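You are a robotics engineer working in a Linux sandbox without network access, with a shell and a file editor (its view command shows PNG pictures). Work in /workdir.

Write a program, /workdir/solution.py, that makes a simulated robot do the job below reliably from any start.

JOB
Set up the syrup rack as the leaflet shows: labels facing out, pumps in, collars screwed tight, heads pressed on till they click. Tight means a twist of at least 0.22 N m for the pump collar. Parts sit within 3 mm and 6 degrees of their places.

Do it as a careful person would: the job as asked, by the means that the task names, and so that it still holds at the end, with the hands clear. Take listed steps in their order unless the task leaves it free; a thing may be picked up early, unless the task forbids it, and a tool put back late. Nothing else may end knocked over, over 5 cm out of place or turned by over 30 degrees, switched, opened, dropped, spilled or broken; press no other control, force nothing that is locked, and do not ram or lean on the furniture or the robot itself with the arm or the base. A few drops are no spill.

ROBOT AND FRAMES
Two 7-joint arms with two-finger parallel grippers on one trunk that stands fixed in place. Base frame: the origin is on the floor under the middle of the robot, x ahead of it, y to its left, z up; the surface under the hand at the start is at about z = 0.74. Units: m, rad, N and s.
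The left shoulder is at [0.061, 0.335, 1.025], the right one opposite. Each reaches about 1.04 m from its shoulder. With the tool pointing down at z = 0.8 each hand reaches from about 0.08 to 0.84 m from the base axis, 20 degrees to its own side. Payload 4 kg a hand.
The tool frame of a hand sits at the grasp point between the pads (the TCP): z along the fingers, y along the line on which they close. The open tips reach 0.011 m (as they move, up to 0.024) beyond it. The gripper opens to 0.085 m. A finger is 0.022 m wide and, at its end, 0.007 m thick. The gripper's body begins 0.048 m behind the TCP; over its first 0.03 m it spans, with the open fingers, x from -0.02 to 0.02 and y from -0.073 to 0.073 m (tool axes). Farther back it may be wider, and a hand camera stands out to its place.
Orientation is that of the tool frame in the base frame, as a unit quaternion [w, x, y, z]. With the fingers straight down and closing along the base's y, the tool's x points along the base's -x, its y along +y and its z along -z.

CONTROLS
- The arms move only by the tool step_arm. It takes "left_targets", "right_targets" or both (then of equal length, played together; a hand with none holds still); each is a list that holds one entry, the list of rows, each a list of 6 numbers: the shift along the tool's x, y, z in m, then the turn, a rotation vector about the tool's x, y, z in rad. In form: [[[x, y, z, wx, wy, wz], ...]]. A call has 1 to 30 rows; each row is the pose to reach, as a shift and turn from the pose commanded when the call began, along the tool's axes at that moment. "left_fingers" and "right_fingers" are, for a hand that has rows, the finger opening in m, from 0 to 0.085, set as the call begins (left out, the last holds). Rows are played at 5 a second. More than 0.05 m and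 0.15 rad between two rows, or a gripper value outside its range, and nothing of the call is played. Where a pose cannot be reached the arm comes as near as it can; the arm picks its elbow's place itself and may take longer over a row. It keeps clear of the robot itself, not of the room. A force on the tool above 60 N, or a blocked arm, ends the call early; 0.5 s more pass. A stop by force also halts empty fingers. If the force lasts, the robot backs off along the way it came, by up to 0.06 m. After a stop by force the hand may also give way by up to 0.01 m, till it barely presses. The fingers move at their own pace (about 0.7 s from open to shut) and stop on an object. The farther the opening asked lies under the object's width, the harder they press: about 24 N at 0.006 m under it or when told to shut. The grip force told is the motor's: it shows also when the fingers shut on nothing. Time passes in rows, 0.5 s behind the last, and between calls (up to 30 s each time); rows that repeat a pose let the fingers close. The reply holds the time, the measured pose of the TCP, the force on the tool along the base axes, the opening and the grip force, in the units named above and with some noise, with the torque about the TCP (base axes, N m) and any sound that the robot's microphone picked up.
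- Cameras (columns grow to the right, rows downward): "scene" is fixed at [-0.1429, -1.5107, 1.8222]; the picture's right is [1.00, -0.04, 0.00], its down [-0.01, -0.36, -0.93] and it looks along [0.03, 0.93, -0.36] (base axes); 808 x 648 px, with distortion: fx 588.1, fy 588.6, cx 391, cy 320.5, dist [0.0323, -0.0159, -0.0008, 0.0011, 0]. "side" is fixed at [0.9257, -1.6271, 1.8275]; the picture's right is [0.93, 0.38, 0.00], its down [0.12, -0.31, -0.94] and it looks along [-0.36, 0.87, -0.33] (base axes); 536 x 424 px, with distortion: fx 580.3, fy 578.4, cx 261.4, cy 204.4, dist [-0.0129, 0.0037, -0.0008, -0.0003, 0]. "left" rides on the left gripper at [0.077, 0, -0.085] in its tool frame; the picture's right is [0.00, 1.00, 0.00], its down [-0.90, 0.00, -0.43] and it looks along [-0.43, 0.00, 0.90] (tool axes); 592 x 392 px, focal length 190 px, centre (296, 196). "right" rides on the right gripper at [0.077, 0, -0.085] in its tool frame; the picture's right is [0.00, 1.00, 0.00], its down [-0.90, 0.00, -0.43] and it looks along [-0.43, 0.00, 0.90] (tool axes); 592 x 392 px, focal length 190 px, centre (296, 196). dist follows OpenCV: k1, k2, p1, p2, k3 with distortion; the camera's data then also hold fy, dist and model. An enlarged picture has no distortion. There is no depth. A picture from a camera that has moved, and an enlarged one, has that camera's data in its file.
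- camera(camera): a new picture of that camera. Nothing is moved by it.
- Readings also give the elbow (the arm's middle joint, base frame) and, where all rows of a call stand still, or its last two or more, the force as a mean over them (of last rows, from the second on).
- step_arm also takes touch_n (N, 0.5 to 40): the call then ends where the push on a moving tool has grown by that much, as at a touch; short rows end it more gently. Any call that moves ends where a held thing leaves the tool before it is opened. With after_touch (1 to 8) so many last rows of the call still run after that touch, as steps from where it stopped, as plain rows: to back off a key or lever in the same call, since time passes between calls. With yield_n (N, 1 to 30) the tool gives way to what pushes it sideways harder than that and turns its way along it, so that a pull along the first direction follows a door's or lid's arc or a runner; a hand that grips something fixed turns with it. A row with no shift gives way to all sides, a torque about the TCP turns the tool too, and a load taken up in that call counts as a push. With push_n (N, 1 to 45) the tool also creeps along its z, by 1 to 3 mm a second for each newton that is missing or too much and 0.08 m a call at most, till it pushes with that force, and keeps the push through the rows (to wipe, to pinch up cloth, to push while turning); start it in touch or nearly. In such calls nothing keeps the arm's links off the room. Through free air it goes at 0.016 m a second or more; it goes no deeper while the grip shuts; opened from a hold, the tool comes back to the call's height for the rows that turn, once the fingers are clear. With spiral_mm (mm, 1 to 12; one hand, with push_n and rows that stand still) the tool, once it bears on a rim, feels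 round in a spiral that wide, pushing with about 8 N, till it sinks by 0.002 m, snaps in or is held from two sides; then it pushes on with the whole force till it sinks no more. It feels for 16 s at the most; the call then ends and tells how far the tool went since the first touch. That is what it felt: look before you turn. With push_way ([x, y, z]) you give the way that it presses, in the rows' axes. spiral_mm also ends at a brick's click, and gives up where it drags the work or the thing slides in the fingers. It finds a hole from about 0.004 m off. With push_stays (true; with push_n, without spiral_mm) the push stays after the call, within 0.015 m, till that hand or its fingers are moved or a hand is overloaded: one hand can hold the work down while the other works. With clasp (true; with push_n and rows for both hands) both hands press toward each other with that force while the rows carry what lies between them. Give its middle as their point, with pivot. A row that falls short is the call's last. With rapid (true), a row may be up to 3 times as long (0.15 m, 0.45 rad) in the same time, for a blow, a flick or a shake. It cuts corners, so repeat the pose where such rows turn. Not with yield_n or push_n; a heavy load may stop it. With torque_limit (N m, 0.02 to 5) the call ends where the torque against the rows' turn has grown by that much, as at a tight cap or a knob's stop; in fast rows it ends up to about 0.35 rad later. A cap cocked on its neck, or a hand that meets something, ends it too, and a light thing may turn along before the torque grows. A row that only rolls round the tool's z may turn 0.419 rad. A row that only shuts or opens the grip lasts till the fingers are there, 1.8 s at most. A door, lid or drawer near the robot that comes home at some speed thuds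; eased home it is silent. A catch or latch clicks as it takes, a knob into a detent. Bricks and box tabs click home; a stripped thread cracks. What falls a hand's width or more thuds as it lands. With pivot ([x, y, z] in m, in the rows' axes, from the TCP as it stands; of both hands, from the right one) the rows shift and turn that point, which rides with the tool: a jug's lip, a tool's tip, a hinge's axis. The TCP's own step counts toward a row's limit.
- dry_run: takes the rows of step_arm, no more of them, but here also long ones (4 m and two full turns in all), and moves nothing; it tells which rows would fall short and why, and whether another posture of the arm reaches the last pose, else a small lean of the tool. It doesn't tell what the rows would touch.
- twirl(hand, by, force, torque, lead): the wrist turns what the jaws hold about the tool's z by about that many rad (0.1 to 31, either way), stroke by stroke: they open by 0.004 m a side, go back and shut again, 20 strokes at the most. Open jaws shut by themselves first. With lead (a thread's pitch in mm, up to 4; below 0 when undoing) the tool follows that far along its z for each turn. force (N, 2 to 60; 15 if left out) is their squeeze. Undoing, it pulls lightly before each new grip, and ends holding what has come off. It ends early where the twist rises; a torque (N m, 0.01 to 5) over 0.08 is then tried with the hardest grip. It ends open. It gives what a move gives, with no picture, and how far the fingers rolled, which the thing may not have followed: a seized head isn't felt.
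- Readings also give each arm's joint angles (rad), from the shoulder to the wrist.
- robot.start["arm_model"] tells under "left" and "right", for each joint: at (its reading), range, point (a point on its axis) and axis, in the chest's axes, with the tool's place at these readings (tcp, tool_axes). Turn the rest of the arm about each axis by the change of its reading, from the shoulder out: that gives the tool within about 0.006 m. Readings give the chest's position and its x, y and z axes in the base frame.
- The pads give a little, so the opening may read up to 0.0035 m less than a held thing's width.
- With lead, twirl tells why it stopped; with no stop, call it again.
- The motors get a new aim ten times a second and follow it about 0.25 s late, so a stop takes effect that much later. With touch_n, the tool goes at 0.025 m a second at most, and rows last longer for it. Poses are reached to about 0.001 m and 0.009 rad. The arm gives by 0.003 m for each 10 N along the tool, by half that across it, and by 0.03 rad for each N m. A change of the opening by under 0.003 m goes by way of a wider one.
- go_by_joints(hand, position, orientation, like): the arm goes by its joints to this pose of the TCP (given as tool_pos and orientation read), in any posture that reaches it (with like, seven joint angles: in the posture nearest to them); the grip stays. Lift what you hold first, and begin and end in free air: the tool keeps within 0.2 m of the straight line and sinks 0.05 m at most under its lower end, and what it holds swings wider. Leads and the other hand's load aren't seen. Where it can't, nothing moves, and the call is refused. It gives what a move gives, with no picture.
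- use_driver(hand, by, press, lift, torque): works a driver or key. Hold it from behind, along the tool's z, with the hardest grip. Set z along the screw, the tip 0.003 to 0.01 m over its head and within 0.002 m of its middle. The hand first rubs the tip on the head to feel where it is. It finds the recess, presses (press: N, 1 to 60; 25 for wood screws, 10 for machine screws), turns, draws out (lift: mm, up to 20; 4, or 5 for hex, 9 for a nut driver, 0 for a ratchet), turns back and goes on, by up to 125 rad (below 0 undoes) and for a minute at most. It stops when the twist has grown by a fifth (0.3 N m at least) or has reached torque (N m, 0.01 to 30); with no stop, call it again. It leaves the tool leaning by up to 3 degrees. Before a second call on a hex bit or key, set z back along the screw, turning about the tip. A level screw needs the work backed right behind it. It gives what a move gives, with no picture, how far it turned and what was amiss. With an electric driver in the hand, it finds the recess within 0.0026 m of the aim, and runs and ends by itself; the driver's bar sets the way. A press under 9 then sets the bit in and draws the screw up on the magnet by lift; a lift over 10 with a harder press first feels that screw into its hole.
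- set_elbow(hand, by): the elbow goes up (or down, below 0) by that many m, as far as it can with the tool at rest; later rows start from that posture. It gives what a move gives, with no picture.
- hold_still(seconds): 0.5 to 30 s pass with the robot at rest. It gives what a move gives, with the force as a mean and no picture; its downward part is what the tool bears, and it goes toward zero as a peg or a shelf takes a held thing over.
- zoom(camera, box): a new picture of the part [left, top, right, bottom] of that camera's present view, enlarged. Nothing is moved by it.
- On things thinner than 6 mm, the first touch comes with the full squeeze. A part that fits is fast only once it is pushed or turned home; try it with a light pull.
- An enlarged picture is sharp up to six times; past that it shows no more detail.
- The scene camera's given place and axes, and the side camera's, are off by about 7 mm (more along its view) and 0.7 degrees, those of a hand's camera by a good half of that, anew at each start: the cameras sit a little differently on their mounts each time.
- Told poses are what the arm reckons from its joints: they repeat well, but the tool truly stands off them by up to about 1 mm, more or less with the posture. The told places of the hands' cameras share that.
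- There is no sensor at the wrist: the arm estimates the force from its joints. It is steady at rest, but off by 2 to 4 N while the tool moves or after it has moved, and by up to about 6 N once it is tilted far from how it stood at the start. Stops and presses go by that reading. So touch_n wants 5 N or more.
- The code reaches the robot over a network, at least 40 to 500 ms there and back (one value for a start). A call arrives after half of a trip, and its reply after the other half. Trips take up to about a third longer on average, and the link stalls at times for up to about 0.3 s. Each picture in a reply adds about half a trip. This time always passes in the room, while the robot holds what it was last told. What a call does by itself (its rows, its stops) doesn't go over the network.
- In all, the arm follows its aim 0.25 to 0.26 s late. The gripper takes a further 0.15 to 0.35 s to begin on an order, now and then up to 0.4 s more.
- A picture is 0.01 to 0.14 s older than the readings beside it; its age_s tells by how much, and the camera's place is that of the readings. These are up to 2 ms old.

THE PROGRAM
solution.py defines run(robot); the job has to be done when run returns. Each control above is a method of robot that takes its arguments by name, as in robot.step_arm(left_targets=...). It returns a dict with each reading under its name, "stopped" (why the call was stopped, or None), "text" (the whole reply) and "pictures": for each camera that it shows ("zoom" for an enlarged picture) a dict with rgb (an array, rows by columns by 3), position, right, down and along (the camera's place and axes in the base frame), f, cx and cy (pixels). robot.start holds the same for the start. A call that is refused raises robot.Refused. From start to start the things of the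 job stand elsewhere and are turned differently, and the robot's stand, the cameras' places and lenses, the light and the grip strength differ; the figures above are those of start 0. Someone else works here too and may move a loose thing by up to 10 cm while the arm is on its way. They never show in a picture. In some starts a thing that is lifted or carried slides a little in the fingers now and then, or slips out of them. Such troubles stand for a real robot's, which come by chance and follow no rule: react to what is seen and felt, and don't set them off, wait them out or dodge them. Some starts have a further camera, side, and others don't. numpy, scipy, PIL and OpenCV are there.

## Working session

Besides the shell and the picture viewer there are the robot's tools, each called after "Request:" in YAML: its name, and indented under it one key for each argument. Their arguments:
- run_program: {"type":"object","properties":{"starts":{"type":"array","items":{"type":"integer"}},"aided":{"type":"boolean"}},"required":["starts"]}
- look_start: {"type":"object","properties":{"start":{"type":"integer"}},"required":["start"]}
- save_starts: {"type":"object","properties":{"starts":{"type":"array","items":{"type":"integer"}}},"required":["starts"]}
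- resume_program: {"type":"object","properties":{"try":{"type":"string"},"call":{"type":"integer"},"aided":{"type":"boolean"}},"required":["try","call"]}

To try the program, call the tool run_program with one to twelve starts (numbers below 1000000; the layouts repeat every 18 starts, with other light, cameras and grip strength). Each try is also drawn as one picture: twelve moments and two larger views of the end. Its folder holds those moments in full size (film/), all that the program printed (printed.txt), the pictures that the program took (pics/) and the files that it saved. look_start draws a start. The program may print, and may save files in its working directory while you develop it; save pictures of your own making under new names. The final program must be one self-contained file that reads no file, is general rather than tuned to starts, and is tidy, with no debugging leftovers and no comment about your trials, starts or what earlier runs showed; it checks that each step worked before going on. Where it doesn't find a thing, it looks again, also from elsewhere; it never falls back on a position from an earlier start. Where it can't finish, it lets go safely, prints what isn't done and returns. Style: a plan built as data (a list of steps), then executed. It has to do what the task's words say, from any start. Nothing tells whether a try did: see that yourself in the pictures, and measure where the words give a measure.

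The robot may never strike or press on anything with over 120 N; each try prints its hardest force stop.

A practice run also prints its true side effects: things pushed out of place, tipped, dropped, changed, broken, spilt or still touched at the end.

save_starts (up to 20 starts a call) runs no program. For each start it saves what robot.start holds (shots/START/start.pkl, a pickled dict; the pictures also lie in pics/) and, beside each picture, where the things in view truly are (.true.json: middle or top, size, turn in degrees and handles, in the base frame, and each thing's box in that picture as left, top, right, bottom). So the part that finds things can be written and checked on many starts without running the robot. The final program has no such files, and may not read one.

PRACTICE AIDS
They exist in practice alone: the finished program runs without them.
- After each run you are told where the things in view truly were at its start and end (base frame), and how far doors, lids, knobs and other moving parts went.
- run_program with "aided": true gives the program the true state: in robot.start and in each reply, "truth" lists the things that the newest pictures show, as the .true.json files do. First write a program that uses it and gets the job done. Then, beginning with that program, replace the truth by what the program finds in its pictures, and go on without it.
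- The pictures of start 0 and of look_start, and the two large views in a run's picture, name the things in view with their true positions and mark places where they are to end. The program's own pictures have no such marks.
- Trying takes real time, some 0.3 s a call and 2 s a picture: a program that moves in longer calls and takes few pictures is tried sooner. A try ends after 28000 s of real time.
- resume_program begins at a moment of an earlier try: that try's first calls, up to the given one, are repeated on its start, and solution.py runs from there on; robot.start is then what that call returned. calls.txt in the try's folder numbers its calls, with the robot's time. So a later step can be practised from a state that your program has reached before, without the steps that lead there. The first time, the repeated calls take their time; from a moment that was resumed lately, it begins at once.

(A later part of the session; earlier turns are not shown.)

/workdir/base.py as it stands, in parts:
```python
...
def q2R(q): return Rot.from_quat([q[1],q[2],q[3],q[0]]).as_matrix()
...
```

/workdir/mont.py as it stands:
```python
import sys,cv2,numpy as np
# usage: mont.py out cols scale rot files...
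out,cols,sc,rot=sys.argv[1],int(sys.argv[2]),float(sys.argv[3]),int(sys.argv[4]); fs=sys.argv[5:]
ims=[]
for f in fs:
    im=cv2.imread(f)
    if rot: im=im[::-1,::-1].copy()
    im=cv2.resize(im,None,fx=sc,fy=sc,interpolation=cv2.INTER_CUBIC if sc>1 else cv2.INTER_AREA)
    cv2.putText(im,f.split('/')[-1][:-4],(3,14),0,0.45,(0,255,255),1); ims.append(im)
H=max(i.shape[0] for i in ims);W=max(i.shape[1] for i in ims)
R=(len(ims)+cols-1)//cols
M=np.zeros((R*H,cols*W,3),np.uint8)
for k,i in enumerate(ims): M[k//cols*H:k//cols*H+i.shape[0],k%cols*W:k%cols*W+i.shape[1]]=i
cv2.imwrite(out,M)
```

Request:
run_program:
  starts: [2]
  aided: true

```text
start 2: the program ran to its end; ended at 124 s after 80 calls; force stops 0; side effects: none; picture: runs/004_start2/film.png
truly, at the start (base frame, m): caramel bottle middle [0.401, 0.189, 0.806], turned -82.0 degrees; pump stem middle [0.61, -0.265, 0.83], turned -90.0 degrees; caramel tag middle [0.485, -0.009, 0.763], turned -90.0 degrees; banana bottle middle [0.743, 0.46, 0.806], turned -10.0 degrees; pump stem middle [0.61, -0.325, 0.83], turned -90.0 degrees; banana tag middle [0.485, 0.147, 0.763], turned -90.0 degrees; cherry bottle middle [0.829, 0.316, 0.806], turned 94.0 degrees; pump stem middle [0.68, -0.265, 0.83], turned -90.0 degrees; cherry tag middle [0.485, -0.087, 0.763], turned -90.0 degrees; mint bottle middle [0.385, 0.33, 0.806], turned -18.0 degrees; pump stem middle [0.68, -0.325, 0.83], turned -90.0 degrees; mint tag middle [0.485, 0.069, 0.763], turned -90.0 degrees; pump collar middle [0.714, 0.322, 0.749], turned -171.0 degrees; pump head middle [0.587, -0.032, 0.752], turned 147.0 degrees; pump collar middle [0.552, 0.163, 0.749], turned 119.0 degrees; pump head middle [0.554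, -0.115, 0.752], turned -33.0 degrees
truly, at the end (base frame, m): caramel bottle middle [0.401, 0.189, 0.806], turned -82.0 degrees; pump stem middle [0.61, -0.265, 0.83], turned -90.0 degrees; caramel tag middle [0.485, -0.009, 0.763], turned -90.0 degrees; banana bottle middle [0.743, 0.46, 0.806], turned -10.0 degrees; pump stem middle [0.61, -0.325, 0.83], turned -90.0 degrees; banana tag middle [0.485, 0.147, 0.763], turned -90.0 degrees; cherry bottle middle [0.829, 0.316, 0.806], turned 94.0 degrees; pump stem middle [0.68, -0.265, 0.83], turned -90.0 degrees; cherry tag middle [0.485, -0.087, 0.763], turned -90.0 degrees; mint bottle middle [0.385, 0.33, 0.806], turned -18.0 degrees; pump stem middle [0.68, -0.325, 0.83], turned -90.0 degrees; mint tag middle [0.485, 0.069, 0.763], turned -90.0 degrees; pump collar middle [0.714, 0.322, 0.749], turned -171.0 degrees; pump head middle [0.587, -0.032, 0.752], turned 147.0 degrees; pump collar middle [0.552, 0.163, 0.749], turned 119.0 degrees; pump head middle [0.554, -0.115, 0.752], turned -33.0 degrees
 5.] [0.361, 0.763, -0.175, 1.503, 0.585, 0.318, -0.614] [-0.7, 2.6, -1.3] []
left 11 86.3 59.5 [ 0.  -0.2  0.7] [ 9. -3. -1.] [0.862, 0.618, 0.257, 1.719, 0.627, 0.405, -1.215] [0.0, 1.3, -0.9] []
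clock: 75.3
left_tool_pos: [0.3493, 0.3996, 1.08]
left_orientation: [0.001, 0.996, 0.0, 0.085]
left_ft_force: [0.8, 0.3, 0.5]
left_torque: [-0.15, 0.14, -0.11]
left_finger_gap: 0.0853
left_grasp_force: 0.0
left_joint angles: [-0.093, -0.157, 0.166, 1.904, -0.021, 1.227, 0.265]
left_elbow: [-0.0052, 0.3291, 1.441]
right_tool_pos: [0.5, -0.1998, 1.0501]
right_orientation: [0.002, 1.0, 0.001, 0.0]
right_ft_force: [-0.7, 0.0, -0.3]
right_torque: [0.13, -0.11, 0.01]
right_finger_gap: 0.0853
right_grasp_force: 0.0
right_joint angles: [0.386, 0.363, 0.145, 1.396, -0.049, 1.386, -0.239]
right_elbow: [0.201, -0.2791, 1.4179]
chest position: [-0.0001, 0.0, 1.0247]
chest axes: [[1.0, 0.0, 0.0], [0.0, 1.0, 0.0], [0.0, 0.0, 1.0]]
right 0 107.4 77.9 [ 0.2 -0.8  0.1] [ 7.  5. -5.] [0.681, 0.407, 0.225, 1.597, 0.155, 0.768, -0.588] [0.0, 1.5, 0.7] []
right 1 112.2 81.8 [ 0.1 -0.1  0.5] [ -6. -10.   5.] [0.463, 0.408, -0.105, 1.599, 0.389, 0.789, 0.621] [0.0, 1.5, 1.4] []
right 2 122.1 88.0 [ 0.2  0.6 -0.7] [ 5.  9. -1.] [0.901, 0.438, 0.548, 1.6, -0.068, 0.768, -1.799] [-1.4, 1.2, 1.1] []
right 3 129.9 93.7 [ 2.2 -0.6  2.5] [-107.  -22.  333.] [1.056, 1.398, 2.239, 1.428, -1.524, 2.049, -3.061] [-0.2, 0.3, 0.0] ['right hand out of reach, approached as far as the arm can']
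right 4 134.4 95.6 [ 1.4 -1.2  2.8] [-532.   49. 2738.] [1.058, 1.396, 2.239, 1.433, -1.522, 2.051, -3.058] [0.5, 0.2, -0.3] ['right hand out of reach, approached as far as the arm can']
right 5 140.4 100.0 [ 0.1 -0.4  0. ] [ 3. -4. -0.] [1.161, 1.114, 1.815, 1.442, -1.204, 1.682, -1.536] [1.0, -0.1, -1.0] []
right 6 148.0 105.0 [ 0.4 -1.1 -0.3] [-2.  5. -5.] [1.307, 1.225, 1.7, 1.428, -1.361, 1.056, 0.188] [0.1, 1.0, 0.2] []
right 7 153.7 108.0 [0.  0.9 0.4] [ 2. -3. -0.] [1.042, 0.88, 1.215, 1.536, -1.524, 0.997, 1.253] [1.9, 1.1, 0.1] []
right 8 159.2 111.5 [-0.1 -1.1  0.3] [ 2. -2.  2.] [1.176, 1.11, 1.618, 1.506, -1.121, 1.03, 0.012] [1.7, 1.7, 0.5] []
right 9 165.3 114.5 [ 0.3  0.3 -0.4] [-6.  5. -5.] [1.62, 0.888, 1.552, 1.812, -1.588, 0.621, 0.874] [1.4, 1.2, 1.7] []
right 10 171.1 117.4 [ 1.2  1.6 -0.7] [-1. -5.  5.] [1.143, 1.141, 1.29, 1.41, -1.473, 0.873, 0.682] [1.1, 0.9, 1.1] []
right 11 175.7 120.0 [-0.5  0.2  1. ] [1. 2. 4.] [1.471, 1.187, 1.527, 1.595, -1.267, 0.916, 0.138] [1.8, 1.4, 0.4] []
```

```bash
cd /workdir; grep "^left [0-9]" runs/004_start2/printed.txt | cut -c1-170; ls runs/004_start2 runs/004_start2/pics | tr '\n' ' ' | sed 's/[0-9]*_[a-z]*.json//g'; python3 mont.py v/a.png 2 1.3 0 runs/004_start2/pics/04[34]_zoom.png; python3 - <<'E'
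import pickle,cv2,numpy as np
ims=[pickle.load(open(f'/workdir/runs/004_start2/{n}.pkl','rb'))['rgb'][...,::-1] for n in ['left00a','left04a','left06a','left10a','left10b','right07a']]
cv2.imwrite('/workdir/v/b.png',np.vstack([np.hstack(ims[:2]),np.hstack(ims[2:4]),np.hstack(ims[4:])]))
E
```

```text
left 0 16.3 14.8 [-0.1  0.1  0. ] [-4.  1.  7.] [0.677, 0.405, 0.215, 1.599, 0.168, 0.766, -0.602] [-0.1, 0.1, 2.3] []
left 1 21.4 18.7 [1.1 0.9 0.2] [-2.  0.  0.] [0.906, 0.435, 0.557, 1.607, -0.066, 0.757, -1.796] [2.2, 0.5, 1.1] []
left 2 30.8 24.9 [-0.3 -0.3 -0.1] [ 6.  3. -6.] [0.442, 0.414, -0.133, 1.588, 0.393, 0.805, 0.627] [-1.8, 0.0, 0.3] []
left 3 35.8 28.4 [ 0.2 -0.4  0.1] [-6. -4.  5.] [0.213, 0.552, -0.431, 1.398, 0.351, 1.101, 1.73] [0.3, 0.8, 0.8] []
left 4 44.8 34.1 [-0.6 -0.1 -0.4] [ 2.  0. -4.] [0.557, 0.511, 0.133, 1.408, 0.016, 1.07, -0.449] [0.0, -0.2, -0.6] []
left 5 52.1 38.9 [-0.1  0.   0.1] [-3.  3.  6.] [0.838, 0.555, 0.611, 1.419, -0.286, 1.1, -2.142] [1.5, -1.9, -0.5] []
left 6 59.2 44.0 [-0.5 -0.7 -0.1] [-1. -2. -4.] [0.859, 0.672, 0.34, 1.417, 0.38, 0.534, -0.922] [1.4, 0.8, 1.1] []
left 7 64.1 47.1 [0.3 0.5 0.7] [ 3. -2.  2.] [0.119, 0.665, -0.485, 1.494, 0.314, 0.368, 0.035] [1.0, 0.1, -3.6] []
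left 8 70.9 50.8 [-0.2 -0.1 -0.5] [ 4.  3. -4.] [0.726, 0.614, 0.398, 1.478, 0.321, 0.67, -1.002] [2.7, 0.3, 0.5] []
left 9 77.4 53.8 [0.7 0.4 1.8] [-2. -2. -1.] [1.25, 0.456, 0.681, 1.805, 0.717, 0.079, -1.101] [1.9, 0.1, -1.0] []
left 10 81.4 56.9 [-0.6 -0.2 -1.5] [-9.  2.  5.] [0.361, 0.763, -0.175, 1.503, 0.585, 0.318, -0.614] [-0.7, 2.6, -1.3] []
left 11 86.3 59.5 [ 0.  -0.2  0.7] [ 9. -3. -1.] [0.862, 0.618, 0.257, 1.719, 0.627, 0.405, -1.215] [0.0, 1.3, -0.9] []
runs/004_start2: calls.txt film film.png left00a.pkl left00b.pkl left01a.pkl left01b.pkl left02a.pkl left02b.pkl left03a.pkl left03b.pkl left04a.pkl left04b.pkl left05a.pkl left05b.pkl left06a.pkl left06b.pkl left07a.pkl left07b.pkl left08a.pkl left08b.pkl left09a.pkl left09b.pkl left10a.pkl left10b.pkl left11a.pkl left11b.pkl log.pkl pics printed.txt right00a.pkl right00b.pkl right01a.pkl right01b.pkl right02a.pkl right02b.pkl right03a.pkl right03b.pkl right04a.pkl right04b.pkl right05a.pkl right05b.pkl right06a.pkl right06b.pkl right07a.pkl right07b.pkl right08a.pkl right08b.pkl right09a.pkl right09b.pkl right10a.pkl right10b.pkl right11a.pkl right11b.pkl solution.py  runs/004_start2/pics:  000_left.png  000_right.png  000_scene.png  000_side.png  005_left.png  006_zoom.png  009_left.png  010_zoom.png  013_left.png  014_zoom.png  016_left.png  017_zoom.png  020_left.png  021_zoom.png  023_left.png  025_zoom.png  027_left.png  029_zoom.png  031_left.png  032_zoom.png  035_left.png  036_zoom.png  038_left.png  039_zoom.png  042_left.png  043_zoom.png  045_left.png  046_zoom.png  052_zoom.png  053_zoom.png  055_right.png  056_zoom.png  059_right.png  060_zoom.png  063_right.png  064_zoom.png  067_right.png  068_zoom.png  070_right.png  071_zoom.png  074_right.png  075_zoom.png  077_right.png  079_zoom.png  081_right.png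  082_zoom.png  085_right.png  086_zoom.png  088_right.png  089_zoom.png  092_right.png  093_zoom.png  095_right.png  096_zoom.png 
```

View /workdir/v/b.png

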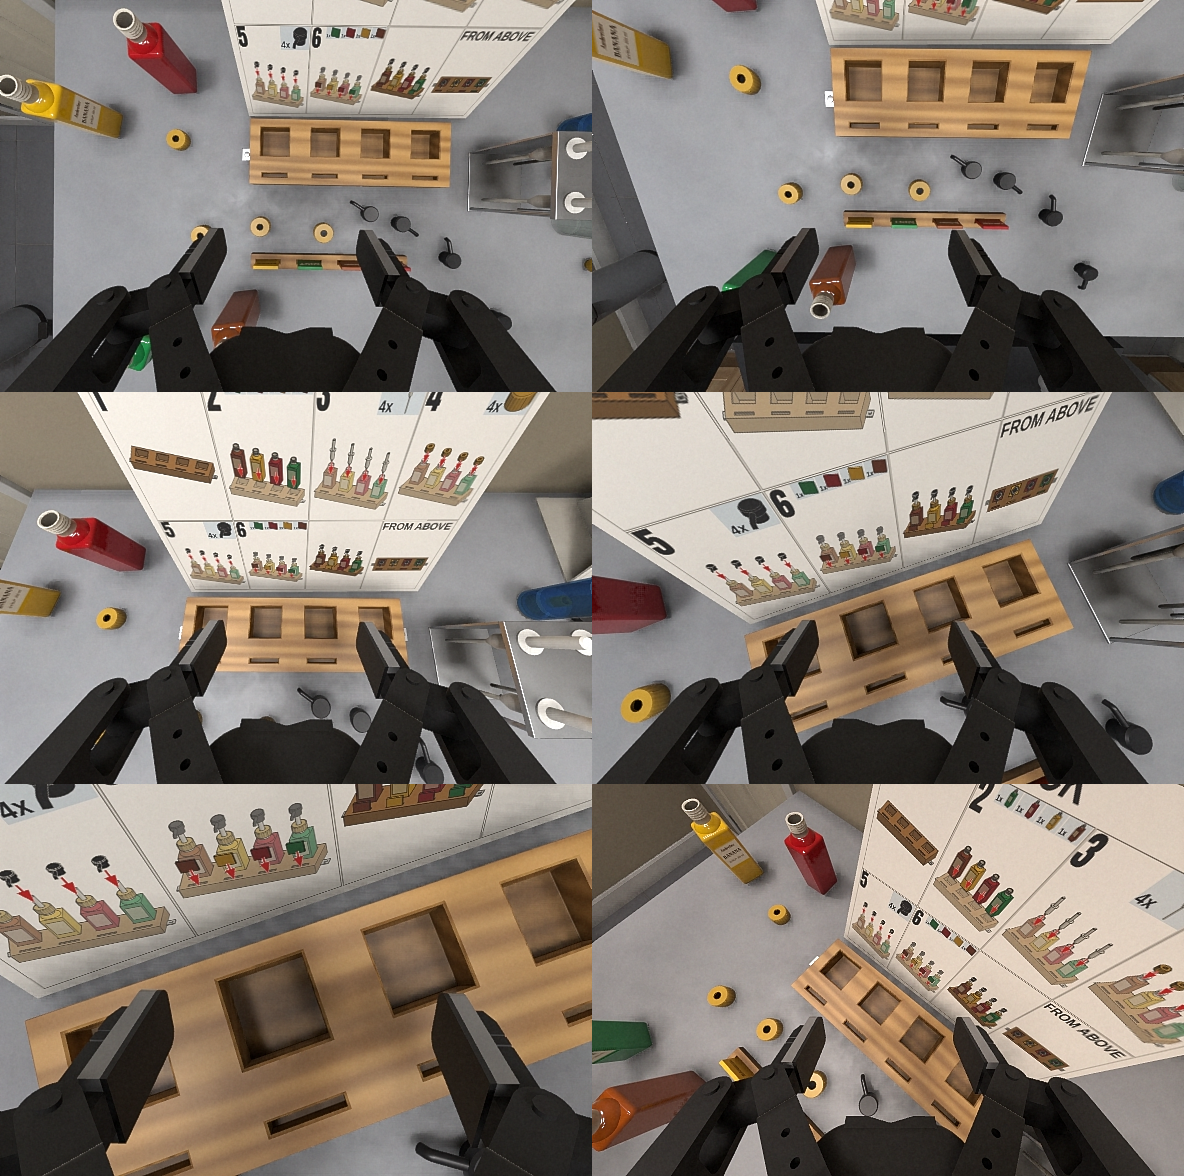

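View /workdir/v/a.png

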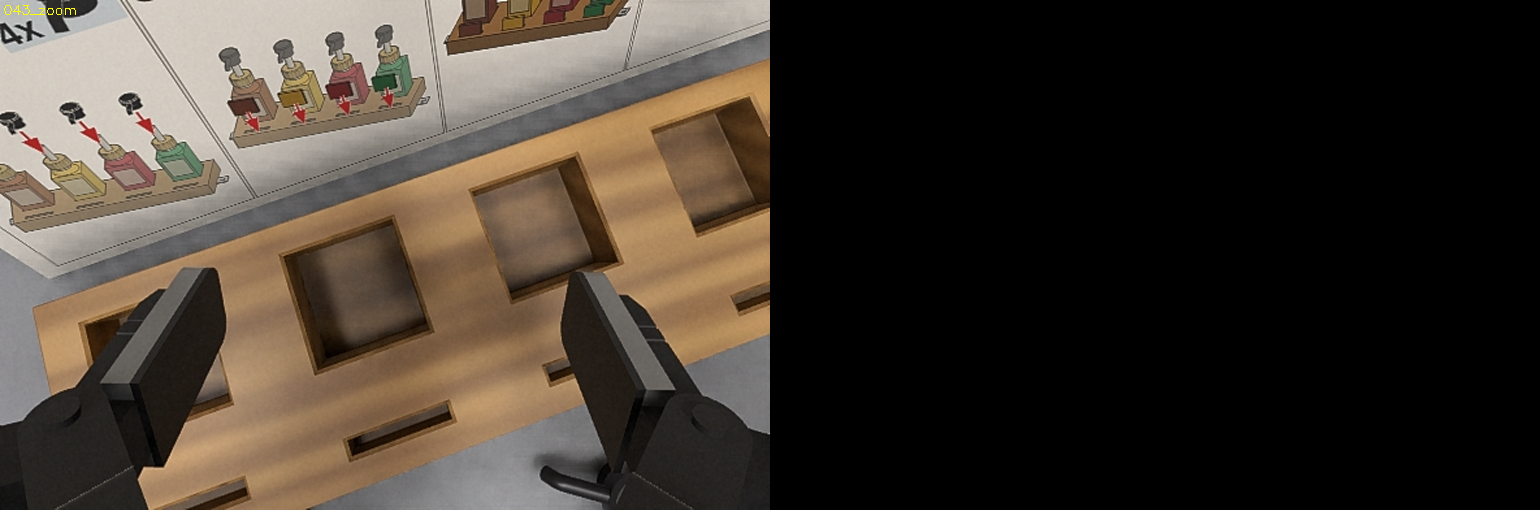

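```bash
cd /workdir && python3 mont.py v/a.png 2 0.8 0 runs/004_start2/pics/05[23]_zoom.png; cat runs/004_start2/pics/05[23]_zoom.json; cat > ba.py <<'E'
import pickle,cv2,numpy as np,sys,glob
from scipy.optimize import least_squares
from scipy.spatial.transform import Rotation as Rot
def axes(p): 
    M=np.stack([p['right'],p['down'],p['along']],1); U,_,V=np.linalg.svd(M); return U@V
def rays(p,uv,x):
    R=axes(p); c=p['position']+R@x[:3]; R=R@Rot.from_rotvec(x[3:6]).as_matrix()
    e=x[6:9] if len(x)>6 else (0,0,0)
    d=np.c_[(uv[:,0]-p['cx']-e[1])/p['f']/(1+e[0]),(uv[:,1]-p['cy']-e[2])/p['f']/(1+e[0]),np.ones(len(uv))]@R.T
    return c,d/np.linalg.norm(d,axis=1)[:,None]
def pairs(P):
    sift=cv2.SIFT_create(1500,contrastThreshold=0.02,enable_precise_upscale=True); F=[]
    for p in P:
        g=cv2.cvtColor(p['rgb'],cv2.COLOR_RGB2GRAY); k,d=sift.detectAndCompute(g,None); F.append((np.array([a.pt for a in k]),d))
    M=[]; bf=cv2.BFMatcher()
    for i in range(len(P)):
        for j in range(i):
            if np.linalg.norm(P[i]['position']-P[j]['position'])<0.03: continue
            m=[a for a,b in bf.knnMatch(F[i][1],F[j][1],k=2) if a.distance<0.7*b.distance]
            if len(m)<8: continue
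            a=F[i][0][[k.queryIdx for k in m]]; b=F[j][0][[k.trainIdx for k in m]]
            e,X=gap(P[i],a,P[j],b,np.zeros(6))
            ok=(abs(e)<0.012)&(X[:,2]>0.72)&(X[:,0]>0.72)&(X[:,0]<1.1)&(X[:,2]<1.05)
            if ok.sum()>5: M.append((i,j,a[ok],b[ok]))
    return M
def gap(p,a,q,b,x):
    c,d=rays(p,a,x); k,e=rays(q,b,x); n=np.cross(d,e); nn=np.linalg.norm(n,axis=1)
    t=np.einsum('ij,ij->i',np.cross(k-c,e),n)/nn**2
    return (n@(k-c))/nn, c+t[:,None]*d
def solve(P,M,n=6,fix=()):
    f=lambda x:np.concatenate([gap(P[i],a,P[j],b,np.r_[x,fix])[0] for i,j,a,b in M])*1e3
    s=least_squares(f,np.zeros(n),loss='soft_l1',f_scale=0.3,x_scale=[1e-3]*min(n,7)+[1]*max(0,n-7))
    return s.x,np.median(abs(s.fun)),len(s.fun)
if __name__=='__main__':
  np.set_printoptions(precision=2,suppress=True,linewidth=150)
  for h in('left','right'):
    P=[pickle.load(open(f,'rb')) for f in sorted(glob.glob(f'{sys.argv[1]}/{h}*.pkl'))]
    M=pairs(P)
    for n in(6,9):
        x,r,k=solve(P,M,n); print(h,x[:7]*1e3,x[7:],r,k)
    for sub in (range(0,12),range(12,24),[0,1,2,3,4,5,12,13,20,21]):
        x,r,k=solve(P,[m for m in M if m[0] in sub and m[1] in sub],6,(0,-.5,-.5)); print('  sub',x*1e3,r,k)
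E
python3 ba.py runs/004_start2
```

```text
{"position": [0.8415, -0.9329, 1.7032], "right": [0.8784, 0.4779, 0.0], "down": [0.2282, -0.4195, -0.8786], "along": [-0.4198, 0.7718, -0.4776], "f": 1926.6, "cx": 274.9, "cy": 154.4, "age_s": 0.095}{"position": [-0.7033, -1.6566, 1.793], "right": [0.9731, -0.2305, 0.0], "down": [-0.0743, -0.3134, -0.9467], "along": [0.2183, 0.9212, -0.3221], "f": 750.7, "cx": 186.7, "cy": 219.5, "age_s": 0.101}left [  3.15   0.74  -3.73   0.39   0.46 -12.56] [] 0.3592093722887211 8824
left [  2.71   0.34  -3.01   0.82   0.3  -12.66  -2.17] [-0.43 -0.43] 0.29949693094029073 8824
  sub [  2.59   6.75  -2.96  -1.05  -0.67 -10.61] 0.27881889255963244 2322
  sub [  2.57  -0.28  -3.19  -0.13  -0.47 -13.57] 0.28096357000790884 1882
  sub [  2.96  -0.03  -4.24  -0.11  -0.24 -13.83] 0.26781289780596557 1797
right [-0.29 -2.53 -4.68  0.63 -1.1  -1.95] [] 0.3949318159113214 8245
right [-0.67 -2.92 -4.41  1.13 -1.64 -2.14 -0.7 ] [-0.5  -0.46] 0.33929749429456896 8245
  sub [-1.25  0.66 -4.75  0.81  1.09 -8.49] 0.2726999070725426 2039
  sub [-0.81 -3.05 -4.74  1.61 -2.65 -4.21] 0.3143227613493713 1895
  sub [-1.32 -3.25 -5.29  0.16 -0.58 -0.94] 0.2823944336398935 1385
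```

View /workdir/v/a.png

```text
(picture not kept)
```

```bash
cd /workdir
cat > iktest.py <<'E'
import pickle,numpy as np
from base import *
np.set_printoptions(precision=3,suppress=True,linewidth=150)
d=pickle.load(open('shots/2/start.pkl','rb')); log=pickle.load(open('runs/004_start2/log.pkl','rb'))
def fk(m,q):
    R=np.eye(3);t=np.zeros(3);A=[];P=[]
    for a,p,dq in zip(np.array(m['axis']),np.array(m['point']),q-np.array(m['at'])):
        A.append(R@a);P.append(R@p+t)
        r=Rot.from_rotvec(a/np.linalg.norm(a)*dq).as_matrix(); t=R@(p-r@p)+t; R=R@r
    p=R@m['tcp']+t; A=np.array(A);P=np.array(P)
    return p+d['chest position'],R@np.array(m['tool_axes']).T,np.r_[np.cross(A,p-P).T,A.T]
for (h,i,a),(h2,j,b) in zip(log,log[1:]):
    if h!=h2: continue
    m=d['arm_model'][h]; q=np.array(a[h+'_joint angles']); q1=np.array(b[h+'_joint angles'])
    p0,R0,_=fk(m,q); p1,R1,_=fk(m,q1); w=Rot.from_matrix(R1@R0.T).as_rotvec()
    for s in np.linspace(0,1,100):
        for _ in range(2):
            p,R,J=fk(m,q); e=np.r_[p0+(p1-p0)*s-p,Rot.from_matrix(Rot.from_rotvec(w*s).as_matrix()@R0@R.T).as_rotvec()]
            q=q+J.T@np.linalg.solve(J@J.T+1e-6*np.eye(6),e)
    print(h,j,(p1-b[h+'_tool_pos'])*1e3,q1-q)
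E
python3 iktest.py; grep -v -E "camera|zoom" runs/004_start2/calls.txt | head -12
```

```text
left 1 [0.518 0.483 0.02 ] [-0.004 -0.001 -0.007 -0.     0.005 -0.    -0.004]
left 2 [-0.469 -0.147 -0.458] [-0.007  0.001 -0.011 -0.     0.007  0.002 -0.005]
left 3 [-0.135 -0.064 -0.584] [ 0.013 -0.004  0.023  0.001 -0.015 -0.004  0.011]
left 4 [0.185 0.693 0.495] [-0.008 -0.    -0.013 -0.     0.008  0.    -0.006]
left 5 [ 0.119  0.346 -0.42 ] [ 0.008  0.002  0.015  0.    -0.009  0.002  0.007]
left 6 [ 0.317 -0.028 -0.221] [ 0.  0.  0.  0. -0. -0.  0.]
left 7 [-0.107 -0.034 -0.604] [ 0.005 -0.002  0.009  0.    -0.015 -0.001  0.012]
left 8 [-0.023  0.28  -0.211] [ 0.005  0.001  0.009  0.    -0.009 -0.001  0.006]
left 9 [-0.408 -0.939 -0.46 ] [ 0.001  0.     0.002  0.    -0.009 -0.001  0.009]
left 10 [ 0.046 -0.161  0.05 ] [ 0.004 -0.001  0.008  0.    -0.014 -0.002  0.011]
left 11 [ 0.141  0.678 -0.065] [-0.022 -0.003 -0.034 -0.001  0.045  0.01  -0.037]
right 1 [-0.568  0.032 -0.577] [-0.006  0.001 -0.009 -0.     0.006  0.001 -0.004]
right 2 [-0.167  0.349 -0.058] [-0.009 -0.002 -0.014 -0.     0.01  -0.    -0.008]
right 3 [ 0.165 -0.321 -0.532] [-0.021  0.729  1.203 -0.001 -0.999  0.883  0.475]
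right 4 [-0.61   0.355 -0.205] [ 0.    -0.    -0.001  0.     0.001 -0.001 -0.   ]
right 5 [-0.267 -0.591  0.123] [ 0.122 -0.271 -0.403  0.004  0.336 -0.389 -0.064]
right 6 [-0.219 -0.614  0.607] [-0.001  0.011  0.016 -0.    -0.015  0.015  0.003]
right 7 [ 0.099 -0.929 -0.79 ] [-0.051 -0.148 -0.243 -0.002  0.156 -0.207  0.012]
right 8 [-0.514 -0.201 -0.947] [-0.  0.  0. -0. -0.  0.  0.]
right 9 [-0.024 -1.094 -0.237] [-0.    -0.004 -0.005 -0.     0.003 -0.006  0.   ]
right 10 [-0.442  0.28  -0.268] [-0.    -0.001 -0.002 -0.     0.002 -0.002 -0.   ]
right 11 [ 0.151 -0.531  0.097] [ 0.002  0.015  0.021  0.    -0.02   0.02   0.007]
1 3.4 s step_arm
2 13.0 s go_by_joints
3 14.8 s step_arm
6 18.7 s step_arm
9 24.9 s step_arm
12 28.4 s step_arm
15 34.1 s step_arm
18 38.9 s step_arm
21 44.0 s step_arm
24 47.1 s step_arm
27 50.8 s step_arm
30 53.8 s step_arm
```

Request:
save_starts:
  starts: [18,19,20,21,22,23,24,25,26,27,28,29,30,31,32,33,34,35,36,37]

```text
shots/18: start.pkl, pics/000_scene.true.json, pics/000_right.true.json, pics/000_left.true.json, pics/000_side.true.json
shots/19: start.pkl, pics/000_scene.true.json, pics/000_right.true.json, pics/000_left.true.json, pics/000_side.true.json
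shots/20: start.pkl, pics/000_scene.true.json, pics/000_right.true.json, pics/000_left.true.json, pics/000_side.true.json
shots/21: start.pkl, pics/000_scene.true.json, pics/000_right.true.json, pics/000_left.true.json, pics/000_side.true.json
shots/22: start.pkl, pics/000_scene.true.json, pics/000_right.true.json, pics/000_left.true.json, pics/000_side.true.json
shots/23: start.pkl, pics/000_scene.true.json, pics/000_right.true.json, pics/000_left.true.json, pics/000_side.true.json
shots/24: start.pkl, pics/000_scene.true.json, pics/000_right.true.json, pics/000_left.true.json, pics/000_side.true.json
shots/25: start.pkl, pics/000_scene.true.json, pics/000_right.true.json, pics/000_left.true.json, pics/000_side.true.json
shots/26: start.pkl, pics/000_scene.true.json, pics/000_right.true.json, pics/000_left.true.json, pics/000_side.true.json
shots/27: start.pkl, pics/000_scene.true.json, pics/000_right.true.json, pics/000_left.true.json, pics/000_side.true.json
shots/28: start.pkl, pics/000_scene.true.json, pics/000_right.true.json, pics/000_left.true.json, pics/000_side.true.json
shots/29: start.pkl, pics/000_scene.true.json, pics/000_right.true.json, pics/000_left.true.json, pics/000_side.true.json
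shots/30: start.pkl, pics/000_scene.true.json, pics/000_right.true.json, pics/000_left.true.json, pics/000_side.true.json
shots/31: start.pkl, pics/000_scene.true.json, pics/000_right.true.json, pics/000_left.true.json, pics/000_side.true.json
shots/32: start.pkl, pics/000_scene.true.json, pics/000_right.true.json, pics/000_left.true.json, pics/000_side.true.json
shots/33: start.pkl, pics/000_scene.true.json, pics/000_right.true.json, pics/000_left.true.json, pics/000_side.true.json
shots/34: start.pkl, pics/000_scene.true.json, pics/000_right.true.json, pics/000_left.true.json, pics/000_side.true.json
shots/35: start.pkl, pics/000_scene.true.json, pics/000_right.true.json, pics/000_left.true.json, pics/000_side.true.json
shots/36: start.pkl, pics/000_scene.true.json, pics/000_right.true.json, pics/000_left.true.json, pics/000_side.true.json
shots/37: start.pkl, pics/000_scene.true.json, pics/000_right.true.json, pics/000_left.true.json, pics/000_side.true.json
```

```bash
cd /workdir && cat > g0.py <<'E'
import pickle,cv2,numpy as np,json,glob
P=[]
for s in range(38):
    d=pickle.load(open(f'shots/{s}/start.pkl','rb'))
    for h in('left','right'): P.append(d['pictures'][h])
    if s in(0,18,36,1,19,37): print(s,[ (t['name'],t['centre'],t['yaw']) for t in json.load(open(f'shots/{s}/pics/000_left.true.json'))['things'] if t['name'] in('mint bottle','mint tag')],list(d['pictures']),d['left_tool_pos'])
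print(set((p['f'],p['cx'],p['cy'],p['rgb'].shape) for p in P))
im=pickle.load(open('runs/004_start2/left06a.pkl','rb'))['rgb'][215:,296:,::-1]
im=cv2.resize((255*(im/255.)**0.7).astype(np.uint8),None,fx=4,fy=4,interpolation=cv2.INTER_CUBIC)
cv2.imwrite('v/a.png',im)
E
python3 g0.py
```

```text
0 [('mint bottle', [0.488, 0.454, 0.806], 166.0), ('mint tag', [0.535, 0.219, 0.763], -90.0)] ['scene', 'right', 'left', 'side'] [0.441, 0.4457, 1.116]
1 [('mint bottle', [0.444, 0.083, 0.806], -165.0), ('mint tag', [0.535, 0.119, 0.763], -90.0)] ['scene', 'right', 'left', 'side'] [0.4109, 0.2064, 1.1342]
18 [('mint bottle', [0.488, 0.455, 0.806], 166.0), ('mint tag', [0.535, 0.219, 0.763], -90.0)] ['scene', 'right', 'left', 'side'] [0.4593, 0.4281, 1.1215]
19 [('mint bottle', [0.444, 0.083, 0.806], -165.0), ('mint tag', [0.535, 0.119, 0.763], -90.0)] ['scene', 'right', 'left', 'side'] [0.4071, 0.2139, 1.1181]
36 [('mint bottle', [0.488, 0.454, 0.806], 166.0), ('mint tag', [0.535, 0.219, 0.763], -90.0)] ['scene', 'right', 'left', 'side'] [0.464, 0.4217, 1.1011]
37 [('mint bottle', [0.444, 0.083, 0.806], -165.0), ('mint tag', [0.535, 0.119, 0.763], -90.0)] ['scene', 'right', 'left', 'side'] [0.4269, 0.1715, 1.1283]
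{(189.6, 296.0, 196.0, (392, 592, 3))}
```

View /workdir/v/a.png

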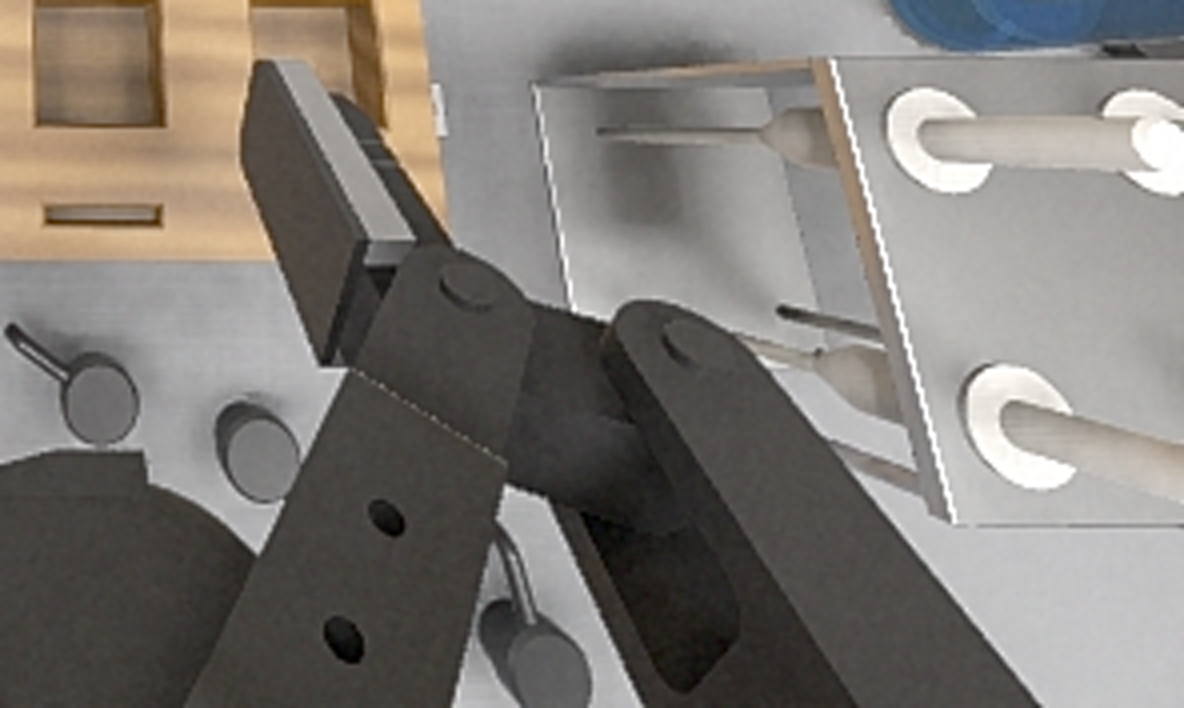

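```bash
cd /workdir && mkdir -p src && cat > g1.py <<'E'
import pickle,cv2,numpy as np,glob
from scipy.optimize import least_squares
from scipy.sparse import lil_matrix
from base import *
from ba import axes
np.set_printoptions(precision=2,suppress=True,linewidth=150)
P=[];N=[];NR=[]
for s in range(38):
    d=pickle.load(open(f'shots/{s}/start.pkl','rb'))
    for h in('left','right'):
        p=d['pictures'][h]; P.append(p); R=q2R(d[h+'_orientation'])
        N.append(R.T@(p['position']-d[h+'_tool_pos'])); NR.append(R.T@axes(p))
C0=np.mean(N,0); R0=Rot.from_matrix(NR).mean().as_matrix(); print(C0*1e3,np.std(N,0)*1e3,R0*100,np.degrees(np.arcsin(R0[0,2])))
segs=np.array([[243,165,318,358],[298,60,260,61],[252,70,242,130],[345,378,264,541],[455,700,502,496],[552,509,640,700],[1030,694,775,378],[600,321,540,304],[448,237,398,155],[138,452,65,451]],float).reshape(-1,2,2)
segs=(segs+.5)/4-.5+[296,215]
X0=[-.011,.008,0,-.0,.019,-.01,.012,.007,.007,.03]
f=189.6;c=np.array([295.5,195.5])
def cam(x): return C0+R0@x[:3],R0@Rot.from_rotvec(x[3:]).as_matrix()
def pr(x,X):
    o,R=cam(x); d=(X-o)@R; return c+f*d[...,:2]/d[...,2:]
xb={4:np.array([2.7,.3,-3.4,.8,.3,-12.7])*1e-3,5:np.array([-.7,-2.9,-4.5,1.1,-1.6,-2.1])*1e-3}
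o,R=cam(xb[4]); D=np.concatenate([(segs-c)/f,np.ones((len(segs),2,1))],-1)@R.T
xx=np.repeat(np.array(X0)[:,None],2,1); xx[2]=[.006,-.006]
S=o+D*((xx-o[0])/D[...,0])[...,None]
n=np.maximum(3,(np.linalg.norm(segs[:,1]-segs[:,0],axis=1)/4).astype(int))
idx=np.repeat(np.arange(len(S)),n); tt=np.concatenate([(np.arange(k)+.5)/k for k in n])
def pts(S):
    X=S[idx,0]+(S[idx,1]-S[idx,0])*tt[:,None]; T=S[idx,1]-S[idx,0]
    return np.r_[X,X*[1,-1,1]],np.r_[T,-T*[1,-1,1]]
def prof(g,x,S,r):
    X,T=pts(S); u=pr(x,X); t=pr(x,X+T*.01)-u; nn=np.c_[-t[:,1],t[:,0]]; nn/=np.linalg.norm(nn,axis=1)[:,None]
    k=np.arange(-r,r+.01,.5); U=(u[:,None]+nn[:,None]*k[:,None]).astype(np.float32)
    I=cv2.remap(g,U[...,0],U[...,1],cv2.INTER_CUBIC,borderValue=np.nan)
    return u,nn,k,I
rng=np.random.default_rng(0)
G=[cv2.GaussianBlur(p['rgb'].astype(np.float32).mean(-1),(0,0),.7) for p in P]
def coarse(g,S):
    x=np.zeros(6); sig=np.array([3,3,4,6,6,6])*1e-3
    for r,sc in((24,1),(8,.4)):
        u,nn,k,I=prof(g,x,S,r); L=np.log(I+10); E=np.nan_to_num(np.gradient(L,axis=1)).clip(0); E=E/(E+.1)
        X,_=pts(S); J=np.stack([((pr(x+e*1e-5,X)-u)*nn).sum(1)/1e-5 for e in np.eye(6)],1)
        m=np.zeros(6);Cv=np.diag((sig*sc)**2)
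        for b in(5,4,3,2,1.5,1):
            Eb=cv2.GaussianBlur(E,(0,1),b); Z=rng.multivariate_normal(m,Cv,600); j=np.clip(np.round((Z@J.T+r)*2).astype(int),0,len(k)-1)
            Z=Z[np.argsort(-Eb[np.arange(len(u)),j].sum(1))[:50]]; m=Z.mean(0);Cv=np.cov(Z.T)*1.3
        x=x+m
    return x
def meas(g,x,S,r):
    u,nn,k,I=prof(g,x,S,r); E=np.nan_to_num(np.gradient(I,axis=1)); j=E[:,1:-1].argmax(1)+1; i=np.arange(len(j))
    a,b,cc=E[i,j-1],E[i,j],E[i,j+1]; ok=(b>3)&(b>a)&(b>cc)&np.isfinite(I).all(1)
    d=k[j]+.5*.5*(a-cc)/np.minimum(a-2*b+cc,-1e-6)
    return np.flatnonzero(ok),(u+nn*d[:,None])[ok],nn[ok]
for it in range(4):
    if it<3: xs=np.array([coarse(g,S) for g in G])
    M=[meas(g,x,S,3.5 if it<2 else 2) for g,x in zip(G,xs)]; S0=S.copy()
    def res(v):
        S=v[:S0.size].reshape(S0.shape); xs=v[S0.size:].reshape(-1,6); X,_=pts(S)
        out=[]
        for x,(i,u,nn) in zip(xs,M):
            e=((pr(x,X[i])-u)*nn).sum(1)/.15; out.append(np.r_[np.sign(e)*np.sqrt(2*np.log1p(e*e/2)),x/np.array([3,3,4,6,6,6])*1e3*.3])
        T=S0[:,1]-S0[:,0];T/=np.linalg.norm(T,axis=1)[:,None]
        out.append(np.r_[((S-S0)*T[:,None]).sum(-1).ravel()/1e-4,(S-S0).ravel()/.02,(S[0,:,1]-.04265)/1e-4,(S[0,1,0]-S[0,0,0])/1e-4])
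        out.append(np.concatenate([(xs[k]-xb[k])/np.array([.3,.3,.3,.6,.6,1.5])*1e3 for k in xb]))
        return out
    v=np.r_[S.ravel(),xs.ravel()]; r=res(v); sp=lil_matrix((sum(map(len,r)),len(v))); a=0
    for k,e in enumerate(r):
        sp[a:a+len(e),:S.size]=1
        if k<len(xs): sp[a:a+len(e),S.size+6*k:S.size+6*k+6]=1
        else: sp[a:a+len(e),S.size+24:S.size+36]=1
        a+=len(e)
    from scipy.optimize._numdiff import approx_derivative
    F=lambda v:np.concatenate(res(v))
    for _ in range(8):
        J=approx_derivative(F,v,method='2-point',abs_step=1e-7,sparsity=sp); H=(J.T@J).toarray(); dv=-np.linalg.solve(H+1e-7*np.diag(np.diag(H)),J.T@F(v))
        v=min((v+dv*s for s in(0,.25,.5,1)),key=lambda w:(F(w)**2).sum())
    S=v[:S0.size].reshape(S0.shape); xs=v[S0.size:].reshape(-1,6); r=res(v)
    q=np.array([np.median(abs(e))*.15 for e in r[:-2]]); print(it,np.sort(q)[[0,38,-5,-3,-2,-1]],min(len(m[0]) for m in M))
print(S.reshape(-1,6)*1e3); print('mean',xs.mean(0)*1e3,'std',xs.std(0)*1e3,'max',abs(xs).max(0)*1e3); print(xs[4:6]*1e3)
E=np.full((len(M),2*len(idx)),np.nan)
for k,(m,e) in enumerate(zip(M,r)): E[k,m[0]]=e[:-6]*.15
for s in range(len(S)): print(s,[ (round(float(np.nanmean(E[:,np.flatnonzero(idx==s)+o])),2),round(float(np.nanstd(E[:,np.flatnonzero(idx==s)+o])),2),round(float(np.isfinite(E[:,np.flatnonzero(idx==s)+o]).mean()),2)) for o in(0,len(idx))])
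pickle.dump((S,xs),open('grip.pkl','wb'))
E
time python3 g1.py
```

```text
[ 76.89  -0.01 -84.43] [0.59 0.52 0.26] [[ -0.01 -90.28 -43.  ]
 [100.    -0.01  -0.01]
 [  0.01 -43.    90.28]] -25.46600670016012
0 [0.07 0.12 0.18 0.2  0.21 0.21] 90
1 [0.06 0.12 0.19 0.19 0.19 0.22] 89
2 [0.06 0.12 0.18 0.19 0.2  0.22] 83
3 [0.06 0.11 0.19 0.19 0.2  0.2 ] 86
[[-10.99  42.69   8.33 -10.98  42.64 -25.21]
 [  9.94  50.32   8.95   9.67  43.83   9.35]
 [  5.99  42.44  10.82  -6.01  42.3   10.51]
 [ 11.35  40.35 -35.43  11.11  27.24 -50.8 ]
 [ 17.27  29.42 -66.82  17.33  38.58 -56.05]
 [-11.68  61.5  -42.37 -11.97  59.75 -57.12]
 [ 12.02  70.52 -64.05  12.03  73.25 -42.7 ]
 [  7.16  66.27 -33.09   6.91  61.27 -31.02]
 [  7.35  55.47 -22.47   6.82  55.77  -8.77]
 [ 10.21  11.3  -48.2   10.09   6.9  -48.28]]
mean [-0.39  0.23  0.05  0.63  0.45 -0.28] std [2.56 2.13 4.25 4.16 4.61 4.61] max [ 7.19  5.45 11.5   9.8  13.56 12.48]
[[  2.49   0.15  -2.9    0.6    1.2  -12.48]
 [ -0.72  -2.34  -4.15   1.42  -1.68  -1.57]]
0 [(0.01, 0.17, 1.0), (0.0, 0.18, 0.98)]
1 [(0.01, 0.16, 0.92), (-0.0, 0.17, 0.97)]
2 [(-0.0, 0.15, 0.98), (0.0, 0.15, 1.0)]
3 [(0.01, 0.3, 0.59), (-0.02, 0.29, 0.63)]
4 [(0.0, 0.14, 0.69), (-0.01, 0.14, 0.69)]
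5 [(0.01, 0.19, 0.75), (0.03, 0.19, 0.74)]
6 [(-0.0, 0.11, 0.85), (-0.01, 0.13, 0.85)]
7 [(-0.01, 0.11, 0.98), (0.01, 0.14, 0.99)]
8 [(0.0, 0.15, 1.0), (0.0, 0.17, 0.99)]
9 [(-0.0, 0.17, 0.98), (-0.0, 0.17, 0.98)]
real	0m13.887s
user	0m16.377s
sys	0m0.256s
```

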